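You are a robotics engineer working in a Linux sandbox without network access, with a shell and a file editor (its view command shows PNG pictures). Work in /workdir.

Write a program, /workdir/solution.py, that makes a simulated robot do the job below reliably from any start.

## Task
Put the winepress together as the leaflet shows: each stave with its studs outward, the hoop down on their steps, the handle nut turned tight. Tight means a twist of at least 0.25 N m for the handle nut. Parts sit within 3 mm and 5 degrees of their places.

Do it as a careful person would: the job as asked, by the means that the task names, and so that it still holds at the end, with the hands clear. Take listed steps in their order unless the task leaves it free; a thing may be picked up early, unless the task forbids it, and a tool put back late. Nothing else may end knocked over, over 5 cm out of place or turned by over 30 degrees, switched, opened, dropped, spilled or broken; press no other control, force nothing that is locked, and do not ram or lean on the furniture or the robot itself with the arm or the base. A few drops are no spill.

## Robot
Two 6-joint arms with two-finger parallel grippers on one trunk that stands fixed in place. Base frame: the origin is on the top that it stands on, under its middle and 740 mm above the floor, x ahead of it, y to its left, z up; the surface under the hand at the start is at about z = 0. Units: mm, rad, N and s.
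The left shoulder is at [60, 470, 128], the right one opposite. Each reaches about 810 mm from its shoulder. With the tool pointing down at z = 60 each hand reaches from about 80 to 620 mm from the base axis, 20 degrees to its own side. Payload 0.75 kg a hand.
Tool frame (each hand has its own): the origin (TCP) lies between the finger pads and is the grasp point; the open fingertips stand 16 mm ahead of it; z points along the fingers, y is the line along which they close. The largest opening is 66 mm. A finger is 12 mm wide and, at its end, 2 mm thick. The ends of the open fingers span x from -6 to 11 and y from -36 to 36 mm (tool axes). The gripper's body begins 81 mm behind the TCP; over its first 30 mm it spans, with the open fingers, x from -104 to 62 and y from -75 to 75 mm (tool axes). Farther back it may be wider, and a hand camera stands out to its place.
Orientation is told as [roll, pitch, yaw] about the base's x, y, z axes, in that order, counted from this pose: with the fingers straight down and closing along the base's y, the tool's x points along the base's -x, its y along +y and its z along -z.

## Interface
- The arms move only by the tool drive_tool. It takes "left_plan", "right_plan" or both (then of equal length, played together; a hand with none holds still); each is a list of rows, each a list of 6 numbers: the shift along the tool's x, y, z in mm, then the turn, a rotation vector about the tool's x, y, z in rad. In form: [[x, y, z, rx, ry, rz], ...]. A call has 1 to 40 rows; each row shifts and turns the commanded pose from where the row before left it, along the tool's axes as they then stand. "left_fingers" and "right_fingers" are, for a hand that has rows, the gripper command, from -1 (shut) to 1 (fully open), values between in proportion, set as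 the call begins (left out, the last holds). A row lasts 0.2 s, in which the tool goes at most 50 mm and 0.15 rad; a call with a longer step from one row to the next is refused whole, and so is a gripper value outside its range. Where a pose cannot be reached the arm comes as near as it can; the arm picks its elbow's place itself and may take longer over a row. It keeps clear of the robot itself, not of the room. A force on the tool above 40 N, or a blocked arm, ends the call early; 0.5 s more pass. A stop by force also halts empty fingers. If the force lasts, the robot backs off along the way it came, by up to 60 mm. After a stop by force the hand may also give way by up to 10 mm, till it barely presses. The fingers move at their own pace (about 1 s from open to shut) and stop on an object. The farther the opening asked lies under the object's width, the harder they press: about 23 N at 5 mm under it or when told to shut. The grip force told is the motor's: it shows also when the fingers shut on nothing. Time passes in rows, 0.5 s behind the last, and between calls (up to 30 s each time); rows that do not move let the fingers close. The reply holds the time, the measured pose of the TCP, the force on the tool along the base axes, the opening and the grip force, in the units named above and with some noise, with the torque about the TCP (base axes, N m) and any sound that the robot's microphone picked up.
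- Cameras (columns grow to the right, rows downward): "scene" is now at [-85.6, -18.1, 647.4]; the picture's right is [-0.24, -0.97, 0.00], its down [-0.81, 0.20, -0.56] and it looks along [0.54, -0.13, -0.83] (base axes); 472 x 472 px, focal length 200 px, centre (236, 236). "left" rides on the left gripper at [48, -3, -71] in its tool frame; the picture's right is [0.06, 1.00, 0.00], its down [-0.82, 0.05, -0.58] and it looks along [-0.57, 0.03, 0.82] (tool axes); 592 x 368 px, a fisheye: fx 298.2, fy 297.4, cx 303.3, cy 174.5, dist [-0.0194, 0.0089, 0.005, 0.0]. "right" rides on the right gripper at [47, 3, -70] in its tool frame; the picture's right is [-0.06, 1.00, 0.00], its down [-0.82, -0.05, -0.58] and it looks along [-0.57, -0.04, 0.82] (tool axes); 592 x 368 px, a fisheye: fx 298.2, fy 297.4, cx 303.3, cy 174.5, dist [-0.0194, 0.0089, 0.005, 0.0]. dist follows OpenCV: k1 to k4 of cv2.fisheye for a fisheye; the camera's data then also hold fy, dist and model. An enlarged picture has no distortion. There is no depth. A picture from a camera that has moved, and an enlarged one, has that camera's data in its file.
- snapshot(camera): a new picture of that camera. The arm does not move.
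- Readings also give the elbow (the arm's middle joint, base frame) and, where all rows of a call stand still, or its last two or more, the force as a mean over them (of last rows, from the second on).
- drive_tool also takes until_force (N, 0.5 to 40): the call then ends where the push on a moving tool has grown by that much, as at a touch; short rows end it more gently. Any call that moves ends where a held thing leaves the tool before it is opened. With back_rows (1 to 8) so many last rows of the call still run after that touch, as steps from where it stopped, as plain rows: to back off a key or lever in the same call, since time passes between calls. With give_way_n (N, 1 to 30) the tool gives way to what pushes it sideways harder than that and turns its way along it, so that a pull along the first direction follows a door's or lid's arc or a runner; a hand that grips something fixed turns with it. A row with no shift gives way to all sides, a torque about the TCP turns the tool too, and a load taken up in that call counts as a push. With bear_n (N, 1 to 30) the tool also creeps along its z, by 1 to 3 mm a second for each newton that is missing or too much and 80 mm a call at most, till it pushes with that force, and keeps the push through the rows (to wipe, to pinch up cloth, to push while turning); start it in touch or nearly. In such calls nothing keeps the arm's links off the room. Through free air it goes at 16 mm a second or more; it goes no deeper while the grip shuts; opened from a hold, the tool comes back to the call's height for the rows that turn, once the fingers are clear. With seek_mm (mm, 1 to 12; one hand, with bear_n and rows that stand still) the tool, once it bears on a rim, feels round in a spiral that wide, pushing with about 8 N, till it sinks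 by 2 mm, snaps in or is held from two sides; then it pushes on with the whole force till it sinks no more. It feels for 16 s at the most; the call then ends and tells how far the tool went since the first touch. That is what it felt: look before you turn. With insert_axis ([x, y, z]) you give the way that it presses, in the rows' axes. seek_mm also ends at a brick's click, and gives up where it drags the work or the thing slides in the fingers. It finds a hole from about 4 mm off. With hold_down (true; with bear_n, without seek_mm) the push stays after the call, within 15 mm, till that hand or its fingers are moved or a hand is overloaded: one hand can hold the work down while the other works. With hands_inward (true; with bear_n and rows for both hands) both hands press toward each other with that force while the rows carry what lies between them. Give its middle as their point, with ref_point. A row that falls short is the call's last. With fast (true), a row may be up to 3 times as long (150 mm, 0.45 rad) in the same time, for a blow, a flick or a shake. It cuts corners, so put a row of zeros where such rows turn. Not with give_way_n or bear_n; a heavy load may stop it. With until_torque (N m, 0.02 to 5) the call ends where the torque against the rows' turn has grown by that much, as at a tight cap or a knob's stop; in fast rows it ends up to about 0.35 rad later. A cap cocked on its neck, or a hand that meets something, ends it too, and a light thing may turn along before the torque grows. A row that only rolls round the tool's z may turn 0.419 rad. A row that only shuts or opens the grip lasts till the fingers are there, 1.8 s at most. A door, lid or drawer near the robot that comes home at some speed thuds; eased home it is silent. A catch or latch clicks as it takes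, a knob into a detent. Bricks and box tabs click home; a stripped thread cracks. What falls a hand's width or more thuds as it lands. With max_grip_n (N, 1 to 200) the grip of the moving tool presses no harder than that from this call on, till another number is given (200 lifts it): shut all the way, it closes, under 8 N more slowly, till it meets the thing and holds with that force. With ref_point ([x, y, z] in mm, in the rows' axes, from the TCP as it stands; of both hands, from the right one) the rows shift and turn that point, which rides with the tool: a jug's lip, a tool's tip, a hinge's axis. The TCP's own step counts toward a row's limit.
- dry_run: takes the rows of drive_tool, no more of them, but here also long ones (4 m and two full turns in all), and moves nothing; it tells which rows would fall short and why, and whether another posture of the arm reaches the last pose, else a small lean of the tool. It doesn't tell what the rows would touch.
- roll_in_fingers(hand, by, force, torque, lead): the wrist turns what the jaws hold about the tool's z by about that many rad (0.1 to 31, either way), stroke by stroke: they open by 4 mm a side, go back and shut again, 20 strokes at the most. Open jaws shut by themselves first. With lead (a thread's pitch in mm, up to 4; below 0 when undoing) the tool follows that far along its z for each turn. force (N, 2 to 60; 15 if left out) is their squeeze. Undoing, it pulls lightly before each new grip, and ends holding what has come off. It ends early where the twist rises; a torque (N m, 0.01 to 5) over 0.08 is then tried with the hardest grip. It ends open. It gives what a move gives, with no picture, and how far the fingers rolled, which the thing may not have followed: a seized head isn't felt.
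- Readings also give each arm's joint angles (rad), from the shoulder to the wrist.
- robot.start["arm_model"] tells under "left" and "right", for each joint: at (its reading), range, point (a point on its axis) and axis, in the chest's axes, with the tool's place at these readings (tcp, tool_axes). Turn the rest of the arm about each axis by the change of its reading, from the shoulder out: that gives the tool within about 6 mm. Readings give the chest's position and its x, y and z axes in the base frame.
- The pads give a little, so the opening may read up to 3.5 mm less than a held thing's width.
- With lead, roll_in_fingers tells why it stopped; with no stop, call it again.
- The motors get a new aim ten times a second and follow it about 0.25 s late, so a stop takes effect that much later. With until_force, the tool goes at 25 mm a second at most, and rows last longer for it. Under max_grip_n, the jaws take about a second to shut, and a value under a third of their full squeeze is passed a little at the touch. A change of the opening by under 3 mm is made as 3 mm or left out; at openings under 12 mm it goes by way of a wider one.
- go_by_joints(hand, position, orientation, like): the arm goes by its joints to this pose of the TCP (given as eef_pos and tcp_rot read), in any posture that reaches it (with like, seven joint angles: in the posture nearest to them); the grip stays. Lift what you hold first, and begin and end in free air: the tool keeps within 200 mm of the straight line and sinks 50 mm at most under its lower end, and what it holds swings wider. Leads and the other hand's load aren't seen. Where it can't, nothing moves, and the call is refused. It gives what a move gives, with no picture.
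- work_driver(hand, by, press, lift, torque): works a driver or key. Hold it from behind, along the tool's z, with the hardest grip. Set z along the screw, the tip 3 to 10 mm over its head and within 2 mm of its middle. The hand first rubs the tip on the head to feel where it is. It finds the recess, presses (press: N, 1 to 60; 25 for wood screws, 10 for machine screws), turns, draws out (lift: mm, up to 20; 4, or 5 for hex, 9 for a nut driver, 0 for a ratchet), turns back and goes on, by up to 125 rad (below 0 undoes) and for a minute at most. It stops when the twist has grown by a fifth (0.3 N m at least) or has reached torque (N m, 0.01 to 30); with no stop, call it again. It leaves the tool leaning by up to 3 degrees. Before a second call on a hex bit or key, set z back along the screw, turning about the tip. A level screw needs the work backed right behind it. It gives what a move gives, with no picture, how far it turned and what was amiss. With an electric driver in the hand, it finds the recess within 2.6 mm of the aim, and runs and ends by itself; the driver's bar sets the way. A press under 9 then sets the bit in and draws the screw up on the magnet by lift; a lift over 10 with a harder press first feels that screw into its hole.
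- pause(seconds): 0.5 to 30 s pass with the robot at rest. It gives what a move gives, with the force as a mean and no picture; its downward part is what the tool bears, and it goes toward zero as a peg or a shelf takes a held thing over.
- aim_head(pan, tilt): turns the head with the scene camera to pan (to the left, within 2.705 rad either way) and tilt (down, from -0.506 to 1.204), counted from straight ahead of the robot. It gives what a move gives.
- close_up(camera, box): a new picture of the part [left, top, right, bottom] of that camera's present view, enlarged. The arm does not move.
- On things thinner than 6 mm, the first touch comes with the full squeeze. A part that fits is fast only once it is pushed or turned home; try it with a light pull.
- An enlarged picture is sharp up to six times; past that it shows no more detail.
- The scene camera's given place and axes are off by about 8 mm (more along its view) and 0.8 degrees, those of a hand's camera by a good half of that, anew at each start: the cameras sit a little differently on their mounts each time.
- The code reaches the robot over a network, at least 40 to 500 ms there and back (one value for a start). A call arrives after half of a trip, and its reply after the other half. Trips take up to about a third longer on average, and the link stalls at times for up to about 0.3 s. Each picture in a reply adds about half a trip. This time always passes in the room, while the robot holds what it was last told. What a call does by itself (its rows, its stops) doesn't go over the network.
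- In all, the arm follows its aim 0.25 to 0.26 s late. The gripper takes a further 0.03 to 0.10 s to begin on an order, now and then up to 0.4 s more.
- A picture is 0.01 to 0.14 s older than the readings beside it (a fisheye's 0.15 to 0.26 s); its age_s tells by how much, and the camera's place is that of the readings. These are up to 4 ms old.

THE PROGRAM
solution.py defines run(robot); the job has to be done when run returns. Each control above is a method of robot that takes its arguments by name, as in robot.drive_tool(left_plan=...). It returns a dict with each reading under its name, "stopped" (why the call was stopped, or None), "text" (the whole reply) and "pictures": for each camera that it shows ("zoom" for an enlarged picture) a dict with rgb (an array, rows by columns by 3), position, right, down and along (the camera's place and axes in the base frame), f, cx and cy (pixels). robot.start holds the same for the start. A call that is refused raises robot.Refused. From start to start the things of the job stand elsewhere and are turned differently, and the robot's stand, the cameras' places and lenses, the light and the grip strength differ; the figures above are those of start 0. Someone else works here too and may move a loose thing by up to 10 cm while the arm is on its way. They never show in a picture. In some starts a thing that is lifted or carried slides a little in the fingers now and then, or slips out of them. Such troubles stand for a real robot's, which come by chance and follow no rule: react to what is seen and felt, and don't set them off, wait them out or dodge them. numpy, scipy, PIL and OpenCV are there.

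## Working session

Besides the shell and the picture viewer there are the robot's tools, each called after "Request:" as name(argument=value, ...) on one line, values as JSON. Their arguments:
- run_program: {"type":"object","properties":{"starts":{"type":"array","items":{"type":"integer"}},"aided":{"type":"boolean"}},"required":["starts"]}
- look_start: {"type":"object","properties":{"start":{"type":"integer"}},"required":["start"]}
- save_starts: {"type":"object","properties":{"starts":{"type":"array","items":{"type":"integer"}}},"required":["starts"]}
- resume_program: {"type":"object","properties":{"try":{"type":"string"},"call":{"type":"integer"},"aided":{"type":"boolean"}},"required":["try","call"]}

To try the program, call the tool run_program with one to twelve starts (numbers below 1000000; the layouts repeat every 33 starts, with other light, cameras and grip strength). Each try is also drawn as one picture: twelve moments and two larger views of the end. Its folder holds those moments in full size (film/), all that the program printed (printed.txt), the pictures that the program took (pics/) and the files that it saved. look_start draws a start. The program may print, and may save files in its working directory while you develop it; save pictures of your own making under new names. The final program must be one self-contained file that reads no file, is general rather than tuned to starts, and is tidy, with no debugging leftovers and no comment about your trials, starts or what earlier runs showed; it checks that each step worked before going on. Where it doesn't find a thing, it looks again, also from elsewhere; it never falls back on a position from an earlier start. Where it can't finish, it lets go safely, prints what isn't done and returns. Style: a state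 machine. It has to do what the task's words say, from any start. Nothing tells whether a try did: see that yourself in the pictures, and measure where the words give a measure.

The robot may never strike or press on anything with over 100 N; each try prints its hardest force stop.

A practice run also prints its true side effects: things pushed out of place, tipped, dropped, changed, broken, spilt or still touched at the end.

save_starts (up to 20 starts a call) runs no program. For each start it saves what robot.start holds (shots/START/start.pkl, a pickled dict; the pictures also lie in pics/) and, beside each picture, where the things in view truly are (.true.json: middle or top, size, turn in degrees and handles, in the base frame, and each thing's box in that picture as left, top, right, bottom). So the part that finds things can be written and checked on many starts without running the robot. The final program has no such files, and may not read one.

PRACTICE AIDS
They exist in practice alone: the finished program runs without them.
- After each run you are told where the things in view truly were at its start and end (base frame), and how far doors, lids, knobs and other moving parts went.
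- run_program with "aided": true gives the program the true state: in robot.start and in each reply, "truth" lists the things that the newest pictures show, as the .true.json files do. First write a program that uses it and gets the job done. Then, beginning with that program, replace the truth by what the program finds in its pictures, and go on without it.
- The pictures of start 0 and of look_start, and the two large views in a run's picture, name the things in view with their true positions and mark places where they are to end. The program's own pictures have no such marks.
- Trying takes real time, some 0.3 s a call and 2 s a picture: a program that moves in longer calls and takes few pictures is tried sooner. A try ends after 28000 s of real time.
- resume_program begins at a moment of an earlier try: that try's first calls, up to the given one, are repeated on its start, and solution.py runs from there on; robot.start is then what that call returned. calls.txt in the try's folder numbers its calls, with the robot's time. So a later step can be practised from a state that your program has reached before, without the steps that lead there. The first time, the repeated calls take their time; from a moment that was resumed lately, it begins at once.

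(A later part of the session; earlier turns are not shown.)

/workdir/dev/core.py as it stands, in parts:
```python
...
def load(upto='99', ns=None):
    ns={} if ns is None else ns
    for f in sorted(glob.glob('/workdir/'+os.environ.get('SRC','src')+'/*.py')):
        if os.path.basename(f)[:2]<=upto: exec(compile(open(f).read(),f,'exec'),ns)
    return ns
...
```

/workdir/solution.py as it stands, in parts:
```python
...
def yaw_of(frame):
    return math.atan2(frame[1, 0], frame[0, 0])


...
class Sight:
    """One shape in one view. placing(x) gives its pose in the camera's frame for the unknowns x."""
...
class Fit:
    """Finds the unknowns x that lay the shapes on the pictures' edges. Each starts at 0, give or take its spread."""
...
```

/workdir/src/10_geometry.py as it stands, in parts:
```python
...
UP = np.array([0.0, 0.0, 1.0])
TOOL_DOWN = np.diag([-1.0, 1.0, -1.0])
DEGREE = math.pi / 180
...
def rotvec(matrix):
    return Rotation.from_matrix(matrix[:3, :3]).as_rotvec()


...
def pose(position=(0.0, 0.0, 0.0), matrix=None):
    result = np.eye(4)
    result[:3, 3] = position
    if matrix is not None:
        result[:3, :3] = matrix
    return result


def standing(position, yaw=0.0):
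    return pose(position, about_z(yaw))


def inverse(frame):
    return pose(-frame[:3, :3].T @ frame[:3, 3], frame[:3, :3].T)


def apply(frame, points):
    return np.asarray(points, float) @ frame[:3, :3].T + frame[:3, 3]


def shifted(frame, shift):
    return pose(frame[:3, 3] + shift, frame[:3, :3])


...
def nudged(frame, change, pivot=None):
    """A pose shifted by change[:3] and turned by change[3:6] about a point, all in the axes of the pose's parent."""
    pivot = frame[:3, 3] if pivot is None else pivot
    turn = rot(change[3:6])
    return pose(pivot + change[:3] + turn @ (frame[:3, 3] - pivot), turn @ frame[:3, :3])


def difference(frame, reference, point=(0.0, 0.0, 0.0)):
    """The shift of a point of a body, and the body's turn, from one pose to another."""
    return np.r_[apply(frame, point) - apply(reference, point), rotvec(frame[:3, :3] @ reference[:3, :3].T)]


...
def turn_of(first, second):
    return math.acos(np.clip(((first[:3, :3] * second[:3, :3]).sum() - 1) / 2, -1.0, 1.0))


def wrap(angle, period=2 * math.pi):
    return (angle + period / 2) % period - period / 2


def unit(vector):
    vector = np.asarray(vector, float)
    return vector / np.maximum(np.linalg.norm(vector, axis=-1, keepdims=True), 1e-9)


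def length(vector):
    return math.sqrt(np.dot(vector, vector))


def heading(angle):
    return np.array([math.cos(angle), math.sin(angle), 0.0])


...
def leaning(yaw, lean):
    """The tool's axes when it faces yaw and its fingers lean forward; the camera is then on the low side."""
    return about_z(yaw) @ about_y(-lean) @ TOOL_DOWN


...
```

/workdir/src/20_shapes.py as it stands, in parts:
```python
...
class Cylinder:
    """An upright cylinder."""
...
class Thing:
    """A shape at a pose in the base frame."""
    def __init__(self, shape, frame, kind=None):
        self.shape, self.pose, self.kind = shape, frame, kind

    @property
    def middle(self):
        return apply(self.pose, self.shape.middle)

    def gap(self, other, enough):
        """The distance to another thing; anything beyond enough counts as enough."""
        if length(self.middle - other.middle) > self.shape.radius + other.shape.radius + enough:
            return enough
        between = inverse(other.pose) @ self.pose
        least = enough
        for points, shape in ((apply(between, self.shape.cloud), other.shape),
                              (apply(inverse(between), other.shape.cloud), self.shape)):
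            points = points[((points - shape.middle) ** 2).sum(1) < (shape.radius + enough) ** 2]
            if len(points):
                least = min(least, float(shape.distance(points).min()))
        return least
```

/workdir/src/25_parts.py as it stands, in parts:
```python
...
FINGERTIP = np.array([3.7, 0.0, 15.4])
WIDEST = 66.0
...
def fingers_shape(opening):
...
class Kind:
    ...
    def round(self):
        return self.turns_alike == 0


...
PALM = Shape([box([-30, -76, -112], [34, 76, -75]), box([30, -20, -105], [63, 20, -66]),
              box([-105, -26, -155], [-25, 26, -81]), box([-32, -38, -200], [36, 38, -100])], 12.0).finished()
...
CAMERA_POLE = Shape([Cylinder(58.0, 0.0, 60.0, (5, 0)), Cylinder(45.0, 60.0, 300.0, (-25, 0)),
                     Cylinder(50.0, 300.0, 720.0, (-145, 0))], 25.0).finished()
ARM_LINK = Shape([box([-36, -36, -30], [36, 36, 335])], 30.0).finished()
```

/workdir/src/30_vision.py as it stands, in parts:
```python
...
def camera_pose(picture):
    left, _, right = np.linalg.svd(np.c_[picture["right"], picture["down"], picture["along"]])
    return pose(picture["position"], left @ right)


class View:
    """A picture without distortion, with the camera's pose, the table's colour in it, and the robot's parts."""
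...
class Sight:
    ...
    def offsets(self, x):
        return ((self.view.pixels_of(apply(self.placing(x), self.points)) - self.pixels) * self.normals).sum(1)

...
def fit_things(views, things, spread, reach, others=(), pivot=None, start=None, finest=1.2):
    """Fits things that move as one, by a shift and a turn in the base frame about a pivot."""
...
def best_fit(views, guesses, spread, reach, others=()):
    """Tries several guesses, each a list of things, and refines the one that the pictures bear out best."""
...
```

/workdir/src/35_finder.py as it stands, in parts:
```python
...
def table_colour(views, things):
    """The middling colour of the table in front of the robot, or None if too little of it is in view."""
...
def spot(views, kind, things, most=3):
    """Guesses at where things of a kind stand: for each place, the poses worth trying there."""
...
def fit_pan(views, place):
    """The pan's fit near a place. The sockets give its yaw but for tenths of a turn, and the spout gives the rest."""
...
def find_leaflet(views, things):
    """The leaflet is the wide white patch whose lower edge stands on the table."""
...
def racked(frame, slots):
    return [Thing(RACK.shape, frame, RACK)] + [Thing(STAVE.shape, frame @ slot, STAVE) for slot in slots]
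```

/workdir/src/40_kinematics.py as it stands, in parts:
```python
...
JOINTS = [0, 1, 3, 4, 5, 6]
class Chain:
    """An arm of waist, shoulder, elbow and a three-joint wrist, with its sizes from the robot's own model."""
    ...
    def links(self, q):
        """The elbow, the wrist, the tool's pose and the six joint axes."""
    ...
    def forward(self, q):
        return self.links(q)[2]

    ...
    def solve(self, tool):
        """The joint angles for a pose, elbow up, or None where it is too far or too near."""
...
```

```bash
cd /workdir; python - <<'EOF'
s=open('src/25_parts.py').read()
s=s.replace('Cylinder(50.0, 300.0, 720.0, (-145, 0))','Cylinder(45.0, 300.0, 720.0, (-165, 0))')
open('src/25_parts.py','w').write(s)
s=open('src/20_shapes.py').read()
s=s.replace('''        self.shape, self.pose, self.kind = shape, frame, kind

    @property
    def middle(self):
        return apply(self.pose, self.shape.middle)
''','''        self.shape, self.pose, self.kind = shape, frame, kind

    @property
    def middle(self):
        return apply(self.pose, self.shape.middle)

    @property
    def points(self):
        return apply(self.pose, self.shape.cloud)

    @property
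    def bottom(self):
        return float((self.shape.cloud @ self.pose[2, :3]).min() + self.pose[2, 3])

    def at(self, frame):
        return Thing(self.shape, frame, self.kind)
''')
open('src/20_shapes.py','w').write(s)
EOF
cat > src/45_robot.py <<'EOF'
# ---------------------------------------------------------------- the robot

PLAY = np.array([3.5, 11.0, 7.0, 2.5, 4.0, 1.5]) / 1000
ENCODER_STEP = 0.00153
MOST_ROWS = 40


class Setback(Exception):
    """A step did not work out."""


class Link:
    """The robot's controls and its latest readings."""

    def __init__(self, robot):
        self.robot, self.readings, self.rested = robot, robot.start, True

    def move(self, control, **arguments):
        self.readings, self.rested = getattr(self.robot, control)(**arguments), control == "pause"
        return self.readings["stopped"]

    def rest(self):
        if not self.rested:
            self.move("pause", seconds=0.5)

    def close_up(self, camera, window):
        self.rest()
        return self.robot.close_up(camera=camera, box=[float(edge) for edge in window])["pictures"]["zoom"]


class Camera:
    """A camera's lens, and the colour that the table has in its pictures."""

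    def __init__(self, link, name):
        self.link, self.name, self.lens, self.table = link, name, link.readings["pictures"][name], None
        self.size = np.array(self.lens["rgb"].shape[1::-1], float)

    def pixels_of(self, frame, points):
        seen, lens = apply(inverse(frame), np.atleast_2d(points)), self.lens
        aside = np.maximum(np.linalg.norm(seen[:, :2], axis=1), 1e-9)
        angle = np.minimum(np.arctan2(aside, seen[:, 2]), 1.4)
        spread = angle * np.polyval(np.r_[lens["dist"][::-1], 1.0], angle ** 2) if "dist" in lens else np.tan(angle)
        return [lens["cx"], lens["cy"]] + lens["f"] * seen[:, :2] * (spread / aside)[:, None]

    def sees(self, frame, points):
        pixels = self.pixels_of(frame, points)
        return ((pixels > 0) & (pixels < self.size)).all(1)

    def picture(self, frame, points, border):
        """An enlarged picture of some points, with a border of so many mm round them."""
        pixels = self.pixels_of(frame, points)
        pixels = np.clip(pixels, 20.0, self.size - 20.0)
        border = max(20.0, border * self.lens["f"] / length(np.mean(points, 0) - frame[:3, 3]))
        middle = (pixels.min(0) + pixels.max(0)) / 2
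        half = np.clip(np.ptp(pixels, axis=0) / 2 + border, self.size[0] / 12, 190.0)
        return self.link.close_up(self.name, np.r_[np.maximum(middle - half, 0), np.minimum(middle + half, self.size)])


class Head:
    """The scene camera. Its error is how it truly sits, in its own axes."""

    def __init__(self, link):
        self.link, self.camera, self.error = link, Camera(link, "scene"), np.eye(4)
        self.read_pose = camera_pose(self.camera.lens)

    @property
    def eye(self):
        return self.read_pose @ self.error

    def aim(self, pan, tilt):
        self.link.move("aim_head", pan=pan, tilt=tilt)
        self.read_pose = camera_pose(self.link.close_up("scene", np.r_[0.0, 0.0, self.camera.size]))

    def look(self, points, border, robot_parts):
        picture = self.camera.picture(self.eye, points, border)
        return View(picture, camera_pose(picture) @ self.error, self.camera.table, robot_parts)


class Arm:
    """An arm with its gripper and camera.

    The true joint angles lie off the readings by fixed offsets. A joint comes to rest off its aim by its sag, and
    short of that by its play; ways holds the direction in which each joint went last.
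    """

    def __init__(self, link, name):
        start = link.readings
        self.link, self.name, self.camera = link, name, Camera(link, name)
        self.chain = Chain(start["arm_model"][name], np.array(start["chest position"]))
        self.read_mount = inverse(self.read_pose) @ camera_pose(self.camera.lens)
        self.mount, self.offsets = self.read_mount, np.zeros(6)
        self.command, self.sag, self.ways, self.play = self.read_pose, np.zeros(6), np.zeros(6), PLAY.copy()
        self.home = self.chain.solve(pose(self.chain.shoulder * [0, 0.96, 0] + [250, 0, 330], TOOL_DOWN))

    def reading(self, name):
        return np.array(self.link.readings[f"{self.name}_{name}"], float)

    @property
    def read_pose(self):
        return pose(self.reading("eef_pos"), Rotation.from_euler("xyz", self.reading("tcp_rot")).as_matrix() @ TOOL_DOWN)

    def unwound(self, tool):
        """The joint angles for a pose that are nearest to the readings."""
        near, angles = self.reading("joint angles")[JOINTS], self.chain.solve(tool)
        return near if angles is None or np.abs(wrap(angles - near)).max() > 0.3 else near + wrap(angles - near)

    @property
    def angles(self):
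        return self.unwound(self.read_pose) + self.offsets

    @property
    def tool(self):
        return self.chain.forward(self.angles)

    @property
    def opening(self):
        return float(self.reading("opening"))

    def reach(self, tool):
        """The joint angles for a pose, or None unless the arm can work there with room to spare in each joint."""
        angles = self.chain.solve(tool)
        if angles is None or angles[4] < 0.35 or abs(angles[3]) > 1.7 or angles[2] + self.chain.crook < 0.5:
            return None
        room = np.abs(self.chain.limits - (angles - self.offsets)[:, None]).min(1)
        inside = (self.chain.limits[:, 0] < angles - self.offsets) & (angles - self.offsets < self.chain.limits[:, 1])
        return angles if inside.all() and room.min() > 0.08 else None

    def body(self, angles=None, opening=None):
        """The fingers, the palm, the forearm and the upper arm."""
        elbow, wrist, tool, axes = self.chain.links(self.angles if angles is None else angles)
        parts = [Thing(fingers_shape(round(self.opening if opening is None else opening)), tool), Thing(PALM, tool)]
        for start, end in ((elbow, wrist), (self.chain.shoulder, elbow)):
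            along = unit(end - start)
            parts.append(Thing(ARM_LINK, pose(start, np.c_[np.cross(axes[1], along), axes[1], along])))
        return parts

    def look(self, points, border, robot_parts=()):
        self.link.rest()
        picture = self.camera.picture(self.tool @ self.mount, points, border)
        angles = self.unwound(camera_pose(picture) @ inverse(self.read_mount)) + self.offsets
        return View(picture, self.chain.forward(angles) @ self.mount, self.camera.table,
                    self.body(angles)[:1] + list(robot_parts))

    def drive(self, commands, **options):
        """Plays some commanded poses, and tells why the robot stopped, if it did."""
        for first in range(0, len(commands), MOST_ROWS):
            rows = []
            for command in commands[first:first + MOST_ROWS]:
                step, self.command = inverse(self.command) @ command, command
                rows.append(np.r_[step[:3, 3], rotvec(step)].tolist())
            stopped = self.link.move("drive_tool", **{f"{self.name}_plan": rows}, **options)
            if stopped or "now the measured one" in self.link.readings["text"]:
                self.command, self.sag, self.ways = self.read_pose, np.zeros(6), np.zeros(6)
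                return stopped or "the arm fell short"
        return None

    def follow(self, path, touching=False, **options):
        """Goes through some joint angles, each joint aimed beyond its play. A stop is a setback unless it is touching."""
        anchor, commands = self.angles, []
        for angles in path:
            moved = np.abs(angles - anchor) > 0.6 * ENCODER_STEP
            self.ways, anchor = np.where(moved, np.sign(angles - anchor), self.ways), np.where(moved, angles, anchor)
            commands.append(self.chain.forward(anchor - self.offsets - self.sag + self.ways * self.play))
        stopped = self.drive(commands, **options)
        if not stopped and not touching:
            self.sag += self.angles - anchor
        elif not touching:
            raise Setback(f"the {self.name} arm was stopped: {stopped}")
        return stopped

    def travel(self, corners):
        """Goes by the joints from corner to corner, easing off at each."""
        path = []
        for start, end in zip([self.angles] + list(corners), corners):
            tools = [self.chain.forward(angles) for angles in np.linspace(start, end, 9)]
            rows = max(max(length(second[:3, 3] - first[:3, 3]) / 32.0, turn_of(first, second) / 0.11)
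                       for first, second in zip(tools, tools[1:]))
            path += [start + part * (end - start) for part in eased(8 * rows)]
        self.follow(path)

    def line(self, start, end, pace):
        """The joint angles along a straight line of the tool, at so many mm a row."""
        change = difference(end, start)
        path = [self.chain.solve(nudged(start, part * change))
                for part in eased(max(length(change[:3]), 300 * length(change[3:])) / pace)]
        if any(angles is None for angles in path):
            raise Setback(f"the {self.name} arm cannot reach that far")
        return path

    def glide(self, end, pace=15.0, **options):
        return self.follow(self.line(self.tool, end, pace), **options)

    def settle(self, tool, point=FINGERTIP, tolerance=0.6, tries=5):
        """Corrects the arm until a point of the tool is where it should be."""
        for _ in range(tries):
            error = difference(tool, self.tool, point)
            if length(error[:3]) < tolerance and length(error[3:]) < 0.008:
                break
            self.follow([self.chain.solve(tool)] * 2)

    def set_fingers(self, opening, **options):
        """Opens or shuts the fingers, and tells how wide they then are."""
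        self.drive([self.command] * 2, **{f"{self.name}_fingers": min(2 * opening / WIDEST - 1, 1.0)}, **options)
        return self.opening


def eased(rows):
    """Parts of a whole way that start and end gently, with no step longer than one in so many rows."""
    count = math.ceil(rows) + 3
    speeds = np.minimum(np.minimum(np.arange(count) + 0.5, count - 0.5 - np.arange(count)), 3.0)
    return np.cumsum(speeds) / speeds.sum()


EOF
cat > src/50_space.py <<'EOF'
# ---------------------------------------------------------------- free space

MARGIN = 15.0
CRUISING_HEIGHT = 55.0
LEVERS = np.array([520.0, 520.0, 400.0, 200.0, 260.0, 110.0])


class Space:
    """Where an arm can go among some things, with its fingers at an opening and perhaps a load in the tool's frame."""

    def __init__(self, arm, things, opening, load=None):
        self.arm, self.things, self.opening, self.load = arm, list(things), opening, load
        clouds = [thing.points for thing in self.things]
        self.lows, self.highs = np.array([c.min(0) for c in clouds]), np.array([c.max(0) for c in clouds])

    def room(self, angles, enough=45.0):
        """How far the hand, its load and the forearm are from any thing, and how high they are over the table."""
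        parts = self.arm.body(angles, self.opening)[:3]
        if self.load is not None:
            parts.append(self.load.at(parts[0].pose @ self.load.pose))
        gap, height = enough, math.inf
        for part in parts:
            points = part.points
            low, high = points.min(0), points.max(0)
            apart = np.linalg.norm(np.maximum(np.maximum(self.lows - high, low - self.highs), 0), axis=1)
            for index in np.argsort(apart):
                if apart[index] >= gap or gap < 0:
                    break
                gap = min(gap, part.gap(self.things[index], gap))
            height = min(height, low[2])
        return np.array([gap, height])

    def passable(self, start, end, needed):
        part, sweep = 0.0, float(np.abs(end - start) @ LEVERS) + 1e-9
        while part < 1:
            angles = start + part * (end - start)
            spare = (self.room(angles) - needed(angles)).min()
            if spare < 0:
                return False
            part += (spare + 8.0) / sweep
        return True

    def corners(self, ends, count):
        """Postures worth going by: over the ends, drawn back from them, and to either side."""
        found, random = [self.arm.home], np.random.default_rng(count)
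        for angles in ends:
            tool = self.arm.chain.forward(angles)
            back = unit((self.arm.chain.shoulder - tool[:3, 3]) * [1, 1, 0])
            steps = [(0, 0, 35), (0, 0, 80), (0, 0, 140), (70, 0, 60), (70, 0, 140), (160, 0, 30), (160, 0, 140),
                     (30, 110, 30), (30, -110, 30)] + list(random.uniform([-80, -180, 0], [250, 180, 220], (count, 3)))
            found += [self.arm.reach(shifted(tool, near * back + aside * np.cross(UP, back) + up * UP))
                      for near, aside, up in steps]
        return [angles for angles in found if angles is not None]

    def route(self, start, goal, margin=MARGIN):
        """The corners of a clear way to some joint angles, or None. The margins shrink to what its ends allow."""
        wanted = np.array([margin, CRUISING_HEIGHT])
        ends = [(self.arm.chain.forward(angles), self.room(angles)) for angles in (start, goal)]

        def needed(angles):
            tool = self.arm.chain.forward(angles)
            return np.min([wanted] + [room - 1.5 + np.array([0.08, 0.3]) * length(tool[:3, 3] - end[:3, 3])
                                      for end, room in ends], axis=0)

        if self.passable(start, goal, needed):
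            return [goal]
        for extra in (0, 25):
            nodes = [start, goal] + [angles for angles in self.corners((start, goal), extra)
                                     if (self.room(angles) > needed(angles)).all()]
            costs = np.linalg.norm((np.array(nodes)[:, None] - nodes) * LEVERS, axis=2) + 60.0
            queue, reached = [(0.0, 0.0, [0])], set()
            while queue:
                _, cost, way = heapq.heappop(queue)
                last = way[-1]
                if last in reached or len(way) > 1 and not self.passable(nodes[way[-2]], nodes[last], needed):
                    continue
                if last == 1:
                    return [nodes[index] for index in way[1:]]
                reached.add(last)
                for index in set(range(len(nodes))) - reached:
                    further = cost + costs[last, index]
                    heapq.heappush(queue, (further + 2 * (costs[index, 1] - 60.0), further, way + [index]))
        return None

    def go(self, goal, margin=MARGIN):
        corners = self.route(self.arm.angles, goal, margin)
        if corners is None:
            raise Setback(f"the {self.arm.name} arm has no clear way")
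        self.arm.travel(corners)


EOF
python - <<'EOF'
import sys; sys.path.insert(0,'/workdir/dev')
from core import *
globals().update(load('50'))
st,raw=pickle.load(open('/workdir/runs/009_start20/log.pkl','rb'))
class R: start=st
l=Link(R); a=Arm(l,'left'); print(a.chain.crook,a.chain.sense,a.angles,a.home,a.chain.limits, a.camera.lens.keys(), st['pictures']['scene'].keys())
print(eased(0.2),eased(3))
EOF
```

```text
0.19592964957665363 -1.0 [ 8.53526152e-01 -4.46795016e-02  1.27957704e+00 -1.20952355e-03
  1.92165168e+00  8.51064930e-01] [ 0.09855395 -0.4895481   1.68883663 -0.          1.94230413  0.09855395] [[-3.05433  3.05433]
 [-1.81514  1.22173]
 [ 0.03491  3.10669]
 [-3.05433  3.05433]
 [-1.8326   2.19911]
 [-3.05433  3.05433]] dict_keys(['position', 'right', 'down', 'along', 'f', 'cx', 'cy', 'fy', 'dist', 'model', 'age_s', 'rgb']) dict_keys(['position', 'right', 'down', 'along', 'f', 'cx', 'cy', 'age_s', 'rgb'])
[0.125 0.5   0.875 1.   ] [0.05555556 0.22222222 0.5        0.77777778 0.94444444 1.        ]
```

```bash
cd /workdir; sed -i 's/angles\[2\] + self.chain.crook < 0.5/angles[2] - self.chain.crook < 0.42/' src/45_robot.py
cat > src/55_room.py <<'EOF'
# ---------------------------------------------------------------- the room as the robot knows it

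HEAD_TILT = 0.95
SCENE_ERROR = (8.0, 8.0, 8.0, 0.014, 0.014, 0.014)
STOCK = {HOOP: 1, PLATE: 1, DISC: 1, SPACER: 2, WASHER: 1, NUT: 1}


class Room:
    """The robot, the pan with what is fitted to it, and what else stands on the table."""

    def __init__(self, robot):
        self.link = Link(robot)
        self.head, self.arms = Head(self.link), [Arm(self.link, "left"), Arm(self.link, "right")]
        self.robot_base = [Thing(CAMERA_POLE, np.eye(4))]
        self.robot_base += [Thing(ARM_BASE, pose(arm.chain.shoulder * [1, 1, 0])) for arm in self.arms]
        self.pan, self.furniture, self.fitted, self.loose = None, [], [], []

    @property
    def press(self):
        return [self.pan] + self.fitted if self.pan else []

    def things(self, *without):
        return [thing for thing in self.robot_base + self.press + self.furniture + self.loose if thing not in without]

    def other(self, arm):
        return self.arms[1 - self.arms.index(arm)]

    def space(self, arm, opening, load=None, without=()):
        other = self.other(arm)
        return Space(arm, self.things(*without) + other.body(other.home), opening, load)

    def scene_view(self, points, border):
        return self.head.look(points, border, [part for arm in self.arms for part in arm.body()])

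    def overview(self):
        views = [self.scene_view([[240.0, y, 0.0]], 400.0) for y in (300.0, -300.0)]
        self.head.camera.table = table_colour(views, self.things())
        for view in views:
            view.table = self.head.camera.table
        return views

    def find_pan(self):
        views = self.overview()
        for (guess,) in spot(views, PAN, self.robot_base):
            fit = fit_pan([self.scene_view([guess[:3, 3] + 90 * UP], 140.0)], guess[:3, 3])
            if fit.support > 0.6:
                self.pan = Thing(PAN.shape, standing(fit.pose[:3, 3] * [1, 1, 0], yaw_of(fit.pose)), PAN)
                return self.align_head()
        raise Setback("the pan is not to be seen")

    def align_head(self):
        """Corrects the scene camera's pose by the pan's."""
        view = self.scene_view([self.pan.middle], 140.0)
        rough = best_fit([view], [[self.pan.at(shifted(self.pan.pose, [x, y, 0]))] for x in (-8, 8) for y in (-8, 8)],
                         (15.0, 15.0, 15.0, 0.02, 0.02, 0.03), 12.0, self.fitted)
        eye = view.camera[:3, 3]
        start = difference(rough.pose, self.pan.pose, apply(inverse(self.pan.pose), eye))
        fit = fit_things([view], [self.pan], SCENE_ERROR, 3.0, self.fitted, eye, start)
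        if fit.support > 0.5:
            self.head.error = self.head.error @ inverse(view.camera) @ self.pan.pose @ inverse(fit.pose) @ view.camera

    def survey(self):
        """Finds the leaflet, the rack and the loose parts anew."""
        self.furniture, self.loose = [], []
        views = self.overview()
        leaflet = find_leaflet(views + [self.scene_view([[560.0, self.pan.pose[1, 3], 100.0]], 300.0)], self.things())
        if leaflet is not None:
            self.furniture.append(Thing(LEAFLET.shape, leaflet, LEAFLET))
        self.find_rack(views)
        for kind, count in STOCK.items():
            self.find_parts(views, kind, count - sum(part.kind is kind for part in self.fitted))

    def find_rack(self, views):
        for guesses in spot(views, RACK, self.things(), 2):
            view = self.scene_view([guesses[0][:3, 3] + 55 * UP], 165.0)
            fit = best_fit([view], [racked(guess, SLOTS) for guess in guesses], ON_TABLE, 12.0, self.things())
            if fit.support > 0.5:
                rack, *staves = racked(standing(fit.pose[:3, 3] * [1, 1, 0], yaw_of(fit.pose)), SLOTS)
                self.furniture.append(rack)
                self.loose += staves
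                return

    def find_parts(self, views, kind, count):
        for guesses in spot(views, kind, self.things(), count + 3) if count else []:
            view = self.scene_view([guesses[0][:3, 3] + kind.level * UP], kind.shape.radius + 35.0)
            fit = best_fit([view], [[Thing(kind.shape, guess)] for guess in guesses], ON_TABLE, 10.0, self.things())
            print(kind.name, fit.pose[:3, 3].round(1), round(fit.support, 2))
            if fit.support > 0.65:
                self.loose.append(Thing(kind.shape, standing(fit.pose[:3, 3] * [1, 1, 0], yaw_of(fit.pose)), kind))
                if sum(part.kind is kind for part in self.loose) == count:
                    return


EOF
cat > src/58_calibration.py <<'EOF'
# ---------------------------------------------------------------- calibration

OFFSET_SPREAD = np.array([0.02, 0.02, 0.02, 0.06, 0.06, 0.06])
MOUNT_SPREAD = np.array([5.0, 5.0, 5.0, 0.008, 0.008, 0.008])
ARM_NOISE = np.diag([0.3, 0.3, 0.3, 0.001, 0.001, 0.001]) ** 2
PAN_VIEWS = 5


def whitening(covariance):
    return np.linalg.cholesky(np.linalg.inv(covariance)).T


class Calibration:
    """Finds the joints' offsets, the hand cameras' mounts and the pan's true place.

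    The fingers in a hand camera's pictures give its mount, and the pan as seen from several sides gives the rest.
    """

    def __init__(self, room):
        self.room, self.first_guess = room, room.pan.pose
        self.mounts = {arm: (arm.read_mount, np.diag(1 / MOUNT_SPREAD)) for arm in room.arms}
        self.sightings, self.x = [], np.zeros(27)

    def measure_mount(self, arm):
        sights = []
        for opening in (24.0, WIDEST):
            arm.set_fingers(opening)
            shape = fingers_shape(round(arm.opening, 1))
            view = arm.look(apply(arm.tool, [[4, -48, 15], [4, 48, 15], [-10, 0, -25]]), 12.0)
            arm.camera.table = view.table = np.median(view.rgb[:view.rgb.shape[0] // 2].reshape(-1, 3), 0)
            view.camera = arm.read_mount
            sights.append(Sight(view, shape, lambda x: nudged(np.eye(4), x, arm.read_mount[:3, 3])))
        starts = [np.r_[shift, 0, 0, 0] for shift in np.r_[np.zeros((1, 3)), 6 * np.eye(3), -6 * np.eye(3)]]
        rough = max((Fit(sights, MOUNT_SPREAD, 6.0, start) for start in starts), key=lambda fit: fit.support)
        fit = Fit(sights, MOUNT_SPREAD, 1.2, rough.x)
        print(arm.name, "mount", fit.x.round(3), round(fit.support, 2), np.sqrt(np.diag(fit.covariance)).round(3))
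        if fit.support < 0.6:
            raise Setback(f"the {arm.name} camera does not show its fingers")
        arm.mount = inverse(fit.pose) @ arm.read_mount
        self.mounts[arm] = (arm.mount, whitening(fit.covariance))

    def postures(self, arm, margin):
        """The joint angles from which the pan is in view behind the fingertips, the safest first."""
        space, found = self.room.space(arm, WIDEST), []
        sight = unit(FINGERTIP - arm.mount[:3, 3])
        for yaw, lean, distance in itertools.product(range(0, 360, 30), (-25, -10, 5, 20, 35, 50), (240, 290, 340)):
            axes = leaning(yaw * DEGREE, lean * DEGREE)
            angles = arm.reach(pose(self.room.pan.middle - axes @ (arm.mount[:3, 3] + distance * sight), axes))
            if angles is not None and abs(angles[5]) < 2.4 and (space.room(angles, margin) >= [margin, 130]).all():
                found.append((distance + 2 * abs(lean - 10) + 40 * abs(angles[5]) + 60 * abs(angles[3]), angles))
        return [angles for _, angles in sorted(found, key=lambda pair: pair[0])]

    def sight_pan(self, arm):
        pan, known = self.room.pan, any(sighting[0] is arm for sighting in self.sightings)
        view = arm.look([pan.middle], 120.0 if known else 160.0)
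        places = [pan.pose[:3, 3]] + [guesses[0][:3, 3] for guesses in ([] if known else spot([view], PAN, [], 1))]
        guesses = [[pan.at(standing(place, yaw_of(pan.pose) + turn))]
                   for place in places for turn in ((0.0,) if known else (-0.1, 0.0, 0.1))]
        spread = (30.0, 30.0, 30.0, 0.08, 0.08, 0.1)
        rough = best_fit([view], guesses, spread, 10.0 if known else 16.0, self.room.things(pan)).pose
        fit = fit_things([view], [pan.at(rough)], spread, 3.0, self.room.things(pan))
        print(arm.name, "pan", round(fit.support, 2), (difference(fit.pose, pan.pose, PAN.shape.middle) * [1, 1, 1, 57, 57, 57]).round(2))
        if fit.support > 0.65 and turn_of(fit.pose, pan.pose) < 0.27:
            self.add(arm, view, fit)

    def add(self, arm, view, fit):
        read = arm.chain.solve(view.camera @ inverse(arm.mount)) - arm.offsets
        self.sightings.append((arm, read, inverse(view.camera) @ fit.pose, whitening(fit.covariance + ARM_NOISE)))
        self.x = least_squares(self.misfit, self.x, loss="soft_l1", x_scale="jac").x
        self.room.pan.pose, models = self.model(self.x)
        for each, (offsets, mount, _) in models.items():
            each.offsets, each.mount = offsets, mount

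    def model(self, x):
        pan = nudged(self.first_guess, np.r_[x[:2], 0, 0, 0, x[2]])
        return pan, {arm: (own[:6], nudged(self.mounts[arm][0], own[6:]), own[6:])
                     for arm, own in zip(self.room.arms, x[3:].reshape(2, 12))}

    def misfit(self, x):
        pan, models = self.model(x)
        errors = [x[:3] / [15.0, 15.0, 0.03]]
        for arm, (offsets, _, change) in models.items():
            errors += [offsets / OFFSET_SPREAD, self.mounts[arm][1] @ change]
        for arm, read, seen, weight in self.sightings:
            offsets, mount, _ = models[arm]
            errors.append(weight @ difference(arm.chain.forward(read + offsets) @ mount @ seen, pan, PAN.shape.middle))
        return np.concatenate(errors)

    def calibrate(self, arm):
        self.measure_mount(arm)
        visited = []
        for _ in range(2 * PAN_VIEWS):
            count = sum(sighting[0] is arm for sighting in self.sightings)
            if count == PAN_VIEWS:
                return
            margin = 25.0 if count else 60.0
            postures = self.postures(arm, margin)
            if not postures:
                break
            goal = max(postures, key=lambda angles: min((length((angles - other) * LEVERS) for other in visited), default=0))
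            visited.append(goal)
            space = self.room.space(arm, WIDEST)
            corners = space.route(arm.angles, goal, margin)
            if corners is not None:
                arm.travel(corners)
                self.sight_pan(arm)
        raise Setback(f"the {arm.name} camera does not find the pan")


EOF
cat > dev/build.sh <<'EOF'
#!/bin/bash
# usage: build.sh [upto] [extra files...]
cd /workdir; upto=${1:-99}; shift
: > solution.py
for f in src/*.py; do b=$(basename $f); [[ "${b:0:2}" > "$upto" ]] || cat $f >> solution.py; done
for f in "$@"; do cat $f >> solution.py; done
python -c "import ast;ast.parse(open('/workdir/solution.py').read())" && wc -l solution.py
EOF
chmod +x dev/build.sh
cat > dev/e1.py <<'EOF'
import pickle,time
np.set_printoptions(precision=2,suppress=True,linewidth=170)
def run(robot):
    t0=time.process_time()
    room=Room(robot); log=[]
    f0=Arm.follow
    def follow(self,path,touching=False,**kw):
        a0=self.angles-self.offsets; w0=self.ways.copy()
        r=f0(self,path,touching,**kw); log.append(dict(h=self.name,a0=a0,w0=w0,w=self.ways.copy(),goal=path[-1]-self.offsets,read=self.angles-self.offsets,aim=self.chain.solve(self.command),n=len(path),F=self.reading('contact_force'))); return r
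    Arm.follow=follow
    for a in room.arms:
        a.link.move('go_by_joints',hand=a.name,position=[float(v) for v in a.reading('eef_pos')+[0,0,6]],orientation=[0.,0.,0.],like=[float(v) for v in a.reading('joint angles')])
        print(a.link.readings['text'][:300]); a.command=pose(robot.start[a.name+'_eef_pos']+6*UP,TOOL_DOWN); a.sag=a.angles-a.chain.solve(a.command)
        a.travel([a.home])
    room.head.aim(0.0,HEAD_TILT)
    room.find_pan(); print('pan',room.pan.pose[:3,3],np.degrees(yaw_of(room.pan.pose)))
    room.survey()
    cal=Calibration(room)
    for a in room.arms:
        cal.calibrate(a); print(a.offsets*100, room.link.readings['clock'],time.process_time()-t0)
        rng=np.random.default_rng(1); q0=a.angles; T0=a.tool; out=[]
        for k in range(12):
            T=shifted(T0,rng.normal(size=3)*[10,3,1][k%3]); e=[]
            for j in range(4):
                a.follow([a.chain.solve(T)]*2); e.append(length(difference(T,a.tool,FINGERTIP)[:3]))
            out.append(e)
        print(np.array(out).T)
        room.space(a,WIDEST).go(a.home)
    print('pan',room.pan.pose[:3,3],np.degrees(yaw_of(room.pan.pose)),'misfit',np.abs(cal.misfit(cal.x)).max(),cal.x[9:15],cal.x[21:])
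    room.align_head(); room.survey(); print([ (t.kind.name,t.pose[:3,3]) for t in room.furniture+room.loose[:1]])
    pickle.dump(log,open('servo.pkl','wb'))
EOF
dev/build.sh 58 dev/e1.py
```

```text
1401 solution.py
```

Request:
run_program(starts=[0,12])

```text
start 0: the program crashed; ended at 25 s after 28 calls; force stops 0; side effects: none; picture: runs/011_start0/film.png
truly, at the start (base frame, mm): press pan middle [393.0, -157.0, 100.0], turned 179.0 degrees; stave middle [435.0, 259.0, 62.0], turned -92.0 degrees; stave middle [433.0, 211.0, 62.0], turned -92.0 degrees; stave middle [431.0, 163.0, 62.0], turned -92.0 degrees; stave middle [429.0, 115.0, 62.0], turned -92.0 degrees; stave middle [427.0, 67.0, 62.0], turned -92.0 degrees; stave middle [385.0, 261.0, 62.0], turned -92.0 degrees; stave middle [383.0, 213.0, 62.0], turned -92.0 degrees; stave middle [381.0, 165.0, 62.0], turned -92.0 degrees; stave middle [379.0, 117.0, 62.0], turned -92.0 degrees; stave middle [377.0, 69.0, 62.0], turned -92.0 degrees; hoop middle [422.0, -386.0, 9.0], turned -94.0 degrees; drain disc middle [211.0, -250.0, 11.0], turned 93.0 degrees; pressing plate middle [230.0, -410.0, 15.0], turned 86.0 degrees; spacer block middle [529.0, -515.0, 15.0], turned -152.0 degrees; spacer block middle [347.0, -616.0, 15.0], turned -24.0 degrees
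truly, at the end (base frame, mm): press pan middle [393.0, -157.0, 100.0], turned 179.0 degrees; stave middle [435.0, 259.0, 62.0], turned -92.0 degrees; stave middle [433.0, 211.0, 62.0], turned -92.0 degrees; stave middle [431.0, 163.0, 62.0], turned -92.0 degrees; stave middle [429.0, 115.0, 62.0], turned -92.0 degrees; stave middle [427.0, 67.0, 62.0], turned -92.0 degrees; stave middle [385.0, 261.0, 62.0], turned -92.0 degrees; stave middle [383.0, 213.0, 62.0], turned -92.0 degrees; stave middle [381.0, 165.0, 62.0], turned -92.0 degrees; stave middle [379.0, 117.0, 62.0], turned -92.0 degrees; stave middle [377.0, 69.0, 62.0], turned -92.0 degrees; hoop middle [422.0, -386.0, 9.0], turned -94.0 degrees; drain disc middle [211.0, -250.0, 11.0], turned 93.0 degrees; pressing plate middle [230.0, -410.0, 15.0], turned 86.0 degrees; spacer block middle [529.0, -515.0, 15.0], turned -152.0 degrees; spacer block middle [347.0, -616.0, 15.0], turned -24.0 degrees
clock: 0.8
left_eef_pos: [331.2, 123.3, 263.6]
left_tcp_rot: [0.012, 0.007, -0.003]
left_contact_force: [3.8, -5.1, 5.1]
left_wrist_torque: [0.18, 0.26, 0.0]
left_opening: 66.0
left_grasp_force: 0.1
left_joint angles: [0.908, 0.321, 0.0, 1.016, -0.002, 1.82, 0.902]
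left_elbow: [153.2, 350.9, 394.1]

clock: 5.8
left_eef_pos: [247.4, 451.5, 332.5]
left_tcp_rot: [-0.002, -0.007, 0.005]
left_contact_force: [5.8, -1.8, 5.2]
left_wrist_torque: [0.09, -0.26, 0.05]
left_opening: 66.0
left_grasp_force: 0.1
left_joint angles: [0.098, -0.499, 0.0, 1.686, 0.002, 1.948, 0.103]
left_elbow: [-31.0, 479.1, 420
pan [ 397.86 -168.96   -0.  ] 88.76247145810218
hoop [ 426.2 -391.9   -0.7] 0.85
pressing plate [ 233.9 -414.2   -1.3] 0.91
drain disc [ 215.1 -253.6   -1.1] 0.86
spacer block [ 532.1 -522.1   -0.4] 0.94
spacer block [ 348.5 -621.2   -0.7] 0.94
thrust washer [318.1  75.   -0.7] 0.91
handle nut [ 95.2 179.9  -0.6] 0.95
left mount [ 1.59 -2.41 -5.35  0.   -0.   -0.01] 0.97 [0.34 0.57 0.39 0.01 0.01 0.  ]
Traceback (most recent call last):
  File "solution.py", line 1390, in run
    cal.calibrate(a); print(a.offsets*100, room.link.readings['clock'],time.process_time()-t0)
    ~~~~~~~~~~~~~^^^
  File "solution.py", line 1368, in calibrate
    raise Setback(f"the {arm.name} camera does not find the pan")
<run_path>.Setback: the left camera does not find the pan

start 12: the program crashed; ended at 25 s after 28 calls; force stops 0; side effects: none; picture: runs/011_start12/film.png
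truly, at the start (base frame, mm): press pan middle [215.0, 59.0, 100.0], turned 105.0 degrees; stave middle [395.0, 421.0, 62.0], turned -90.0 degrees; stave middle [395.0, 373.0, 62.0], turned -90.0 degrees; stave middle [395.0, 325.0, 62.0], turned -90.0 degrees; stave middle [395.0, 277.0, 62.0], turned -90.0 degrees; stave middle [395.0, 229.0, 62.0], turned -90.0 degrees; stave middle [345.0, 421.0, 62.0], turned -90.0 degrees; stave middle [345.0, 373.0, 62.0], turned -90.0 degrees; stave middle [345.0, 325.0, 62.0], turned -90.0 degrees; stave middle [345.0, 277.0, 62.0], turned -90.0 degrees; stave middle [345.0, 229.0, 62.0], turned -90.0 degrees; hoop middle [462.0, -181.0, 9.0], turned -77.0 degrees; drain disc middle [213.0, -164.0, 11.0], turned 4.0 degrees; pressing plate middle [143.0, -323.0, 15.0], turned -54.0 degrees; spacer block middle [326.0, -340.0, 15.0], turned -151.0 degrees; spacer block middle [441.0, -380.0, 15.0], turned -78.0 degrees
truly, at the end (base frame, mm): press pan middle [215.0, 59.0, 100.0], turned 105.0 degrees; stave middle [395.0, 421.0, 62.0], turned -90.0 degrees; stave middle [395.0, 373.0, 62.0], turned -90.0 degrees; stave middle [395.0, 325.0, 62.0], turned -90.0 degrees; stave middle [395.0, 277.0, 62.0], turned -90.0 degrees; stave middle [395.0, 229.0, 62.0], turned -90.0 degrees; stave middle [345.0, 421.0, 62.0], turned -90.0 degrees; stave middle [345.0, 373.0, 62.0], turned -90.0 degrees; stave middle [345.0, 325.0, 62.0], turned -90.0 degrees; stave middle [345.0, 277.0, 62.0], turned -90.0 degrees; stave middle [345.0, 229.0, 62.0], turned -90.0 degrees; hoop middle [462.0, -181.0, 9.0], turned -77.0 degrees; drain disc middle [213.0, -164.0, 11.0], turned 4.0 degrees; pressing plate middle [143.0, -323.0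, 15.0], turned -54.0 degrees; spacer block middle [326.0, -340.0, 15.0], turned -151.0 degrees; spacer block middle [441.0, -380.0, 15.0], turned -78.0 degrees
clock: 0.9
left_eef_pos: [370.0, 451.2, 265.3]
left_tcp_rot: [0.004, 0.012, 0.0]
left_contact_force: [0.6, 0.9, -1.4]
left_wrist_torque: [-0.1, -0.23, 0.0]
left_opening: 66.1
left_grasp_force: 0.0
left_joint angles: [0.063, -0.147, 0.0, 1.613, -0.002, 1.689, 0.061]
left_elbow: [74.9, 469.0, 433.9]
r
clock: 4.2
left_eef_pos: [248.3, 448.5, 331.9]
left_tcp_rot: [-0.003, 0.0, -0.004]
left_contact_force: [6.5, 0.0, 6.4]
left_wrist_torque: [-0.14, -0.22, -0.05]
left_opening: 66.1
left_grasp_force: 0.1
left_joint angles: [0.11, -0.492, 0.0, 1.684, 0.005, 1.951, 0.106]
left_elbow: [-29.0, 480.0, 420.8
pan [228.15  55.72  -0.  ] 14.744488934882773
hoop [ 484.4 -182.    -1.2] 0.85
pressing plate [ 164.2 -324.9   -1.4] 0.93
drain disc [ 234.  -165.8   -1.5] 0.82
spacer block [ 347.  -341.6   -0.5] 0.92
spacer block [ 463.7 -382.2   -1.2] 0.92
thrust washer [193.8 224.5  -0.7] 0.91
handle nut [363.4 501.5  -2. ] 0.92
left mount [-6.56  0.93  3.67 -0.    0.   -0.  ] 0.97 [0.35 0.6  0.4  0.01 0.01 0.  ]
Traceback (most recent call last):
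  File "solution.py", line 1390, in run
    cal.calibrate(a); print(a.offsets*100, room.link.readings['clock'],time.process_time()-t0)
    ~~~~~~~~~~~~~^^^
  File "solution.py", line 1368, in calibrate
    raise Setback(f"the {arm.name} camera does not find the pan")
<run_path>.Setback: the left camera does not find the pan
```

```bash
cd /workdir; ls shots | head -40 | tr '\n' ' '; ls shots/0 shots/0/*; cat > dev/mock.py <<'EOF'
import sys,time; sys.path.insert(0,'/workdir/dev')
from core import *
globals().update(load(os.environ.get('UPTO','99')))
np.set_printoptions(precision=2,suppress=True,linewidth=170)
def truths(s):
    out=[]
    for f in glob.glob(f'/workdir/shots/{s}/**/*.true.json',recursive=True):
        d=json.load(open(f)); d=d if isinstance(d,list) else d.get('things',d)
        for t in d:
            if not any(t['name']==u['name'] and t['centre']==u['centre'] for u in out): out.append(t)
    return out
def mock_room(s):
    st=pickle.load(open(f'/workdir/shots/{s}/start.pkl','rb'))
    class R: start=st
    room=Room(R); T=truths(s)
    t=[t for t in T if t['name']=='press pan'][0]; a=np.radians(t['yaw']-90)
    room.pan=Thing(PAN.shape,standing(np.r_[t['centre'][:2],0]-8.6*heading(a),a),PAN)
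    room.furniture=[Thing(LEAFLET.shape,standing([max(520,room.pan.pose[0,3]+150),room.pan.pose[1,3],0]),LEAFLET)]
    S=[t for t in T if t['name']=='stave']
    for t in S: room.loose.append(Thing(STAVE.shape,standing(np.r_[t['centre'][:2],6],np.radians(t['yaw']-90)),STAVE))
    if len(S)==10: room.furniture.append(Thing(RACK.shape,standing(np.mean([t['centre'] for t in S],0)*[1,1,0],np.radians(S[0]['yaw']-90)),RACK))
    for k in STOCK:
        room.loose+=[Thing(k.shape,standing(np.r_[t['centre'][:2],0]),k) for t in T if t['name']==k.name]
    return room
EOF
python - <<'EOF'
exec(open('/workdir/dev/mock.py').read())
room=mock_room(12); cal=Calibration(room); a=room.arms[0]
print(len(room.loose),a.home)
sp=room.space(a,66.); print(sp.room(a.home,100)); 
for p in a.body(a.home,66)[:3]: print([round(p.gap(t,100)) for t in sp.things])
t=time.time(); print(len(cal.postures(a,60)),len(cal.postures(a,25)),time.time()-t)
EOF
```

```text
0 1 10 11 12 13 14 15 16 17 18 19 2 20 21 22 23 24 25 26 27 28 29 3 30 31 32 4 5 6 7 8 9 shots/0/start.pkl

shots/0:
pics
start.pkl

shots/0/pics:
000_left.json
000_left.png
000_left.true.json
000_right.json
000_right.png
000_right.true.json
000_scene.json
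000_scene.png
000_scene.true.json
15 [ 0.1  -0.49  1.69 -0.    1.94  0.1 ]
[100.  314.6]
[100, 100, 100, 100, 100, 100, 100, 100, 100, 100, 100, 100, 100, 100, 100, 100, 100, 100, 100, 100, 100, 100, 100, 100, 100]
[100, 100, 100, 100, 100, 100, 100, 100, 100, 100, 100, 100, 100, 100, 100, 100, 100, 100, 100, 100, 100, 100, 100, 100, 100]
[100, 100, 100, 100, 100, 100, 100, 100, 100, 100, 100, 100, 100, 100, 100, 100, 100, 100, 100, 100, 100, 100, 100, 100, 100]
61 93 0.20595765113830566
```

```bash
cd /workdir; python - <<'EOF'
s=open('src/50_space.py').read()
s=s.replace('''opening, load=None):
        self.arm, self.things, self.opening, self.load = arm, list(things), opening, load''','''opening, load, margin):
        self.arm, self.things, self.opening, self.load, self.margin = arm, list(things), opening, load, margin''')
s=s.replace('def room(self, angles, enough=45.0):','def room(self, angles):').replace('gap, height = enough, math.inf','gap, height = self.margin + 30.0, math.inf')
s=s.replace('def route(self, start, goal, margin=MARGIN):','def route(self, start, goal):').replace('np.array([margin, CRUISING_HEIGHT])','np.array([self.margin, CRUISING_HEIGHT])')
s=s.replace('def go(self, goal, margin=MARGIN):','def go(self, goal):').replace('self.route(self.arm.angles, goal, margin)','self.route(self.arm.angles, goal)')
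open('src/50_space.py','w').write(s)
s=open('src/55_room.py').read()
s=s.replace('without=()):\n        other','without=(), margin=MARGIN):\n        other').replace('opening, load)\n','opening, load, margin)\n')
open('src/55_room.py','w').write(s)
s=open('src/58_calibration.py').read()
s=s.replace('''    def postures(self, arm, margin):''','''    def postures(self, arm, space):''').replace('''        space, found = self.room.space(arm, WIDEST), []
        sight = unit(FINGERTIP - arm.mount[:3, 3])''','''        sight, found = unit(FINGERTIP - arm.mount[:3, 3]), []''').replace('(space.room(angles, margin) >= [margin, 130])','(space.room(angles) > [space.margin, 130])')
s=s.replace('''            margin = 25.0 if count else 60.0
            postures = self.postures(arm, margin)''','''            space = self.room.space(arm, WIDEST, margin=25.0 if count else 60.0)
            postures = self.postures(arm, space)''').replace('''            space = self.room.space(arm, WIDEST)
            corners = space.route(arm.angles, goal, margin)''','''            corners = space.route(arm.angles, goal)''')
open('src/58_calibration.py','w').write(s)
s=open('src/55_room.py').read()
s=s.replace('''            print(kind.name, fit.pose[:3, 3].round(1), round(fit.support, 2))\n''','')
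open('src/55_room.py','w').write(s)
s=open('dev/e1.py').read()
s=s.replace("print(a.link.readings['text'][:300]); ","").replace("for t in room.furniture+room.loose[:1]","for t in room.furniture+room.loose[:1]+room.loose[10:]")
open('dev/e1.py','w').write(s)
EOF
dev/build.sh 58 dev/e1.py
```

```text
1398 solution.py
```

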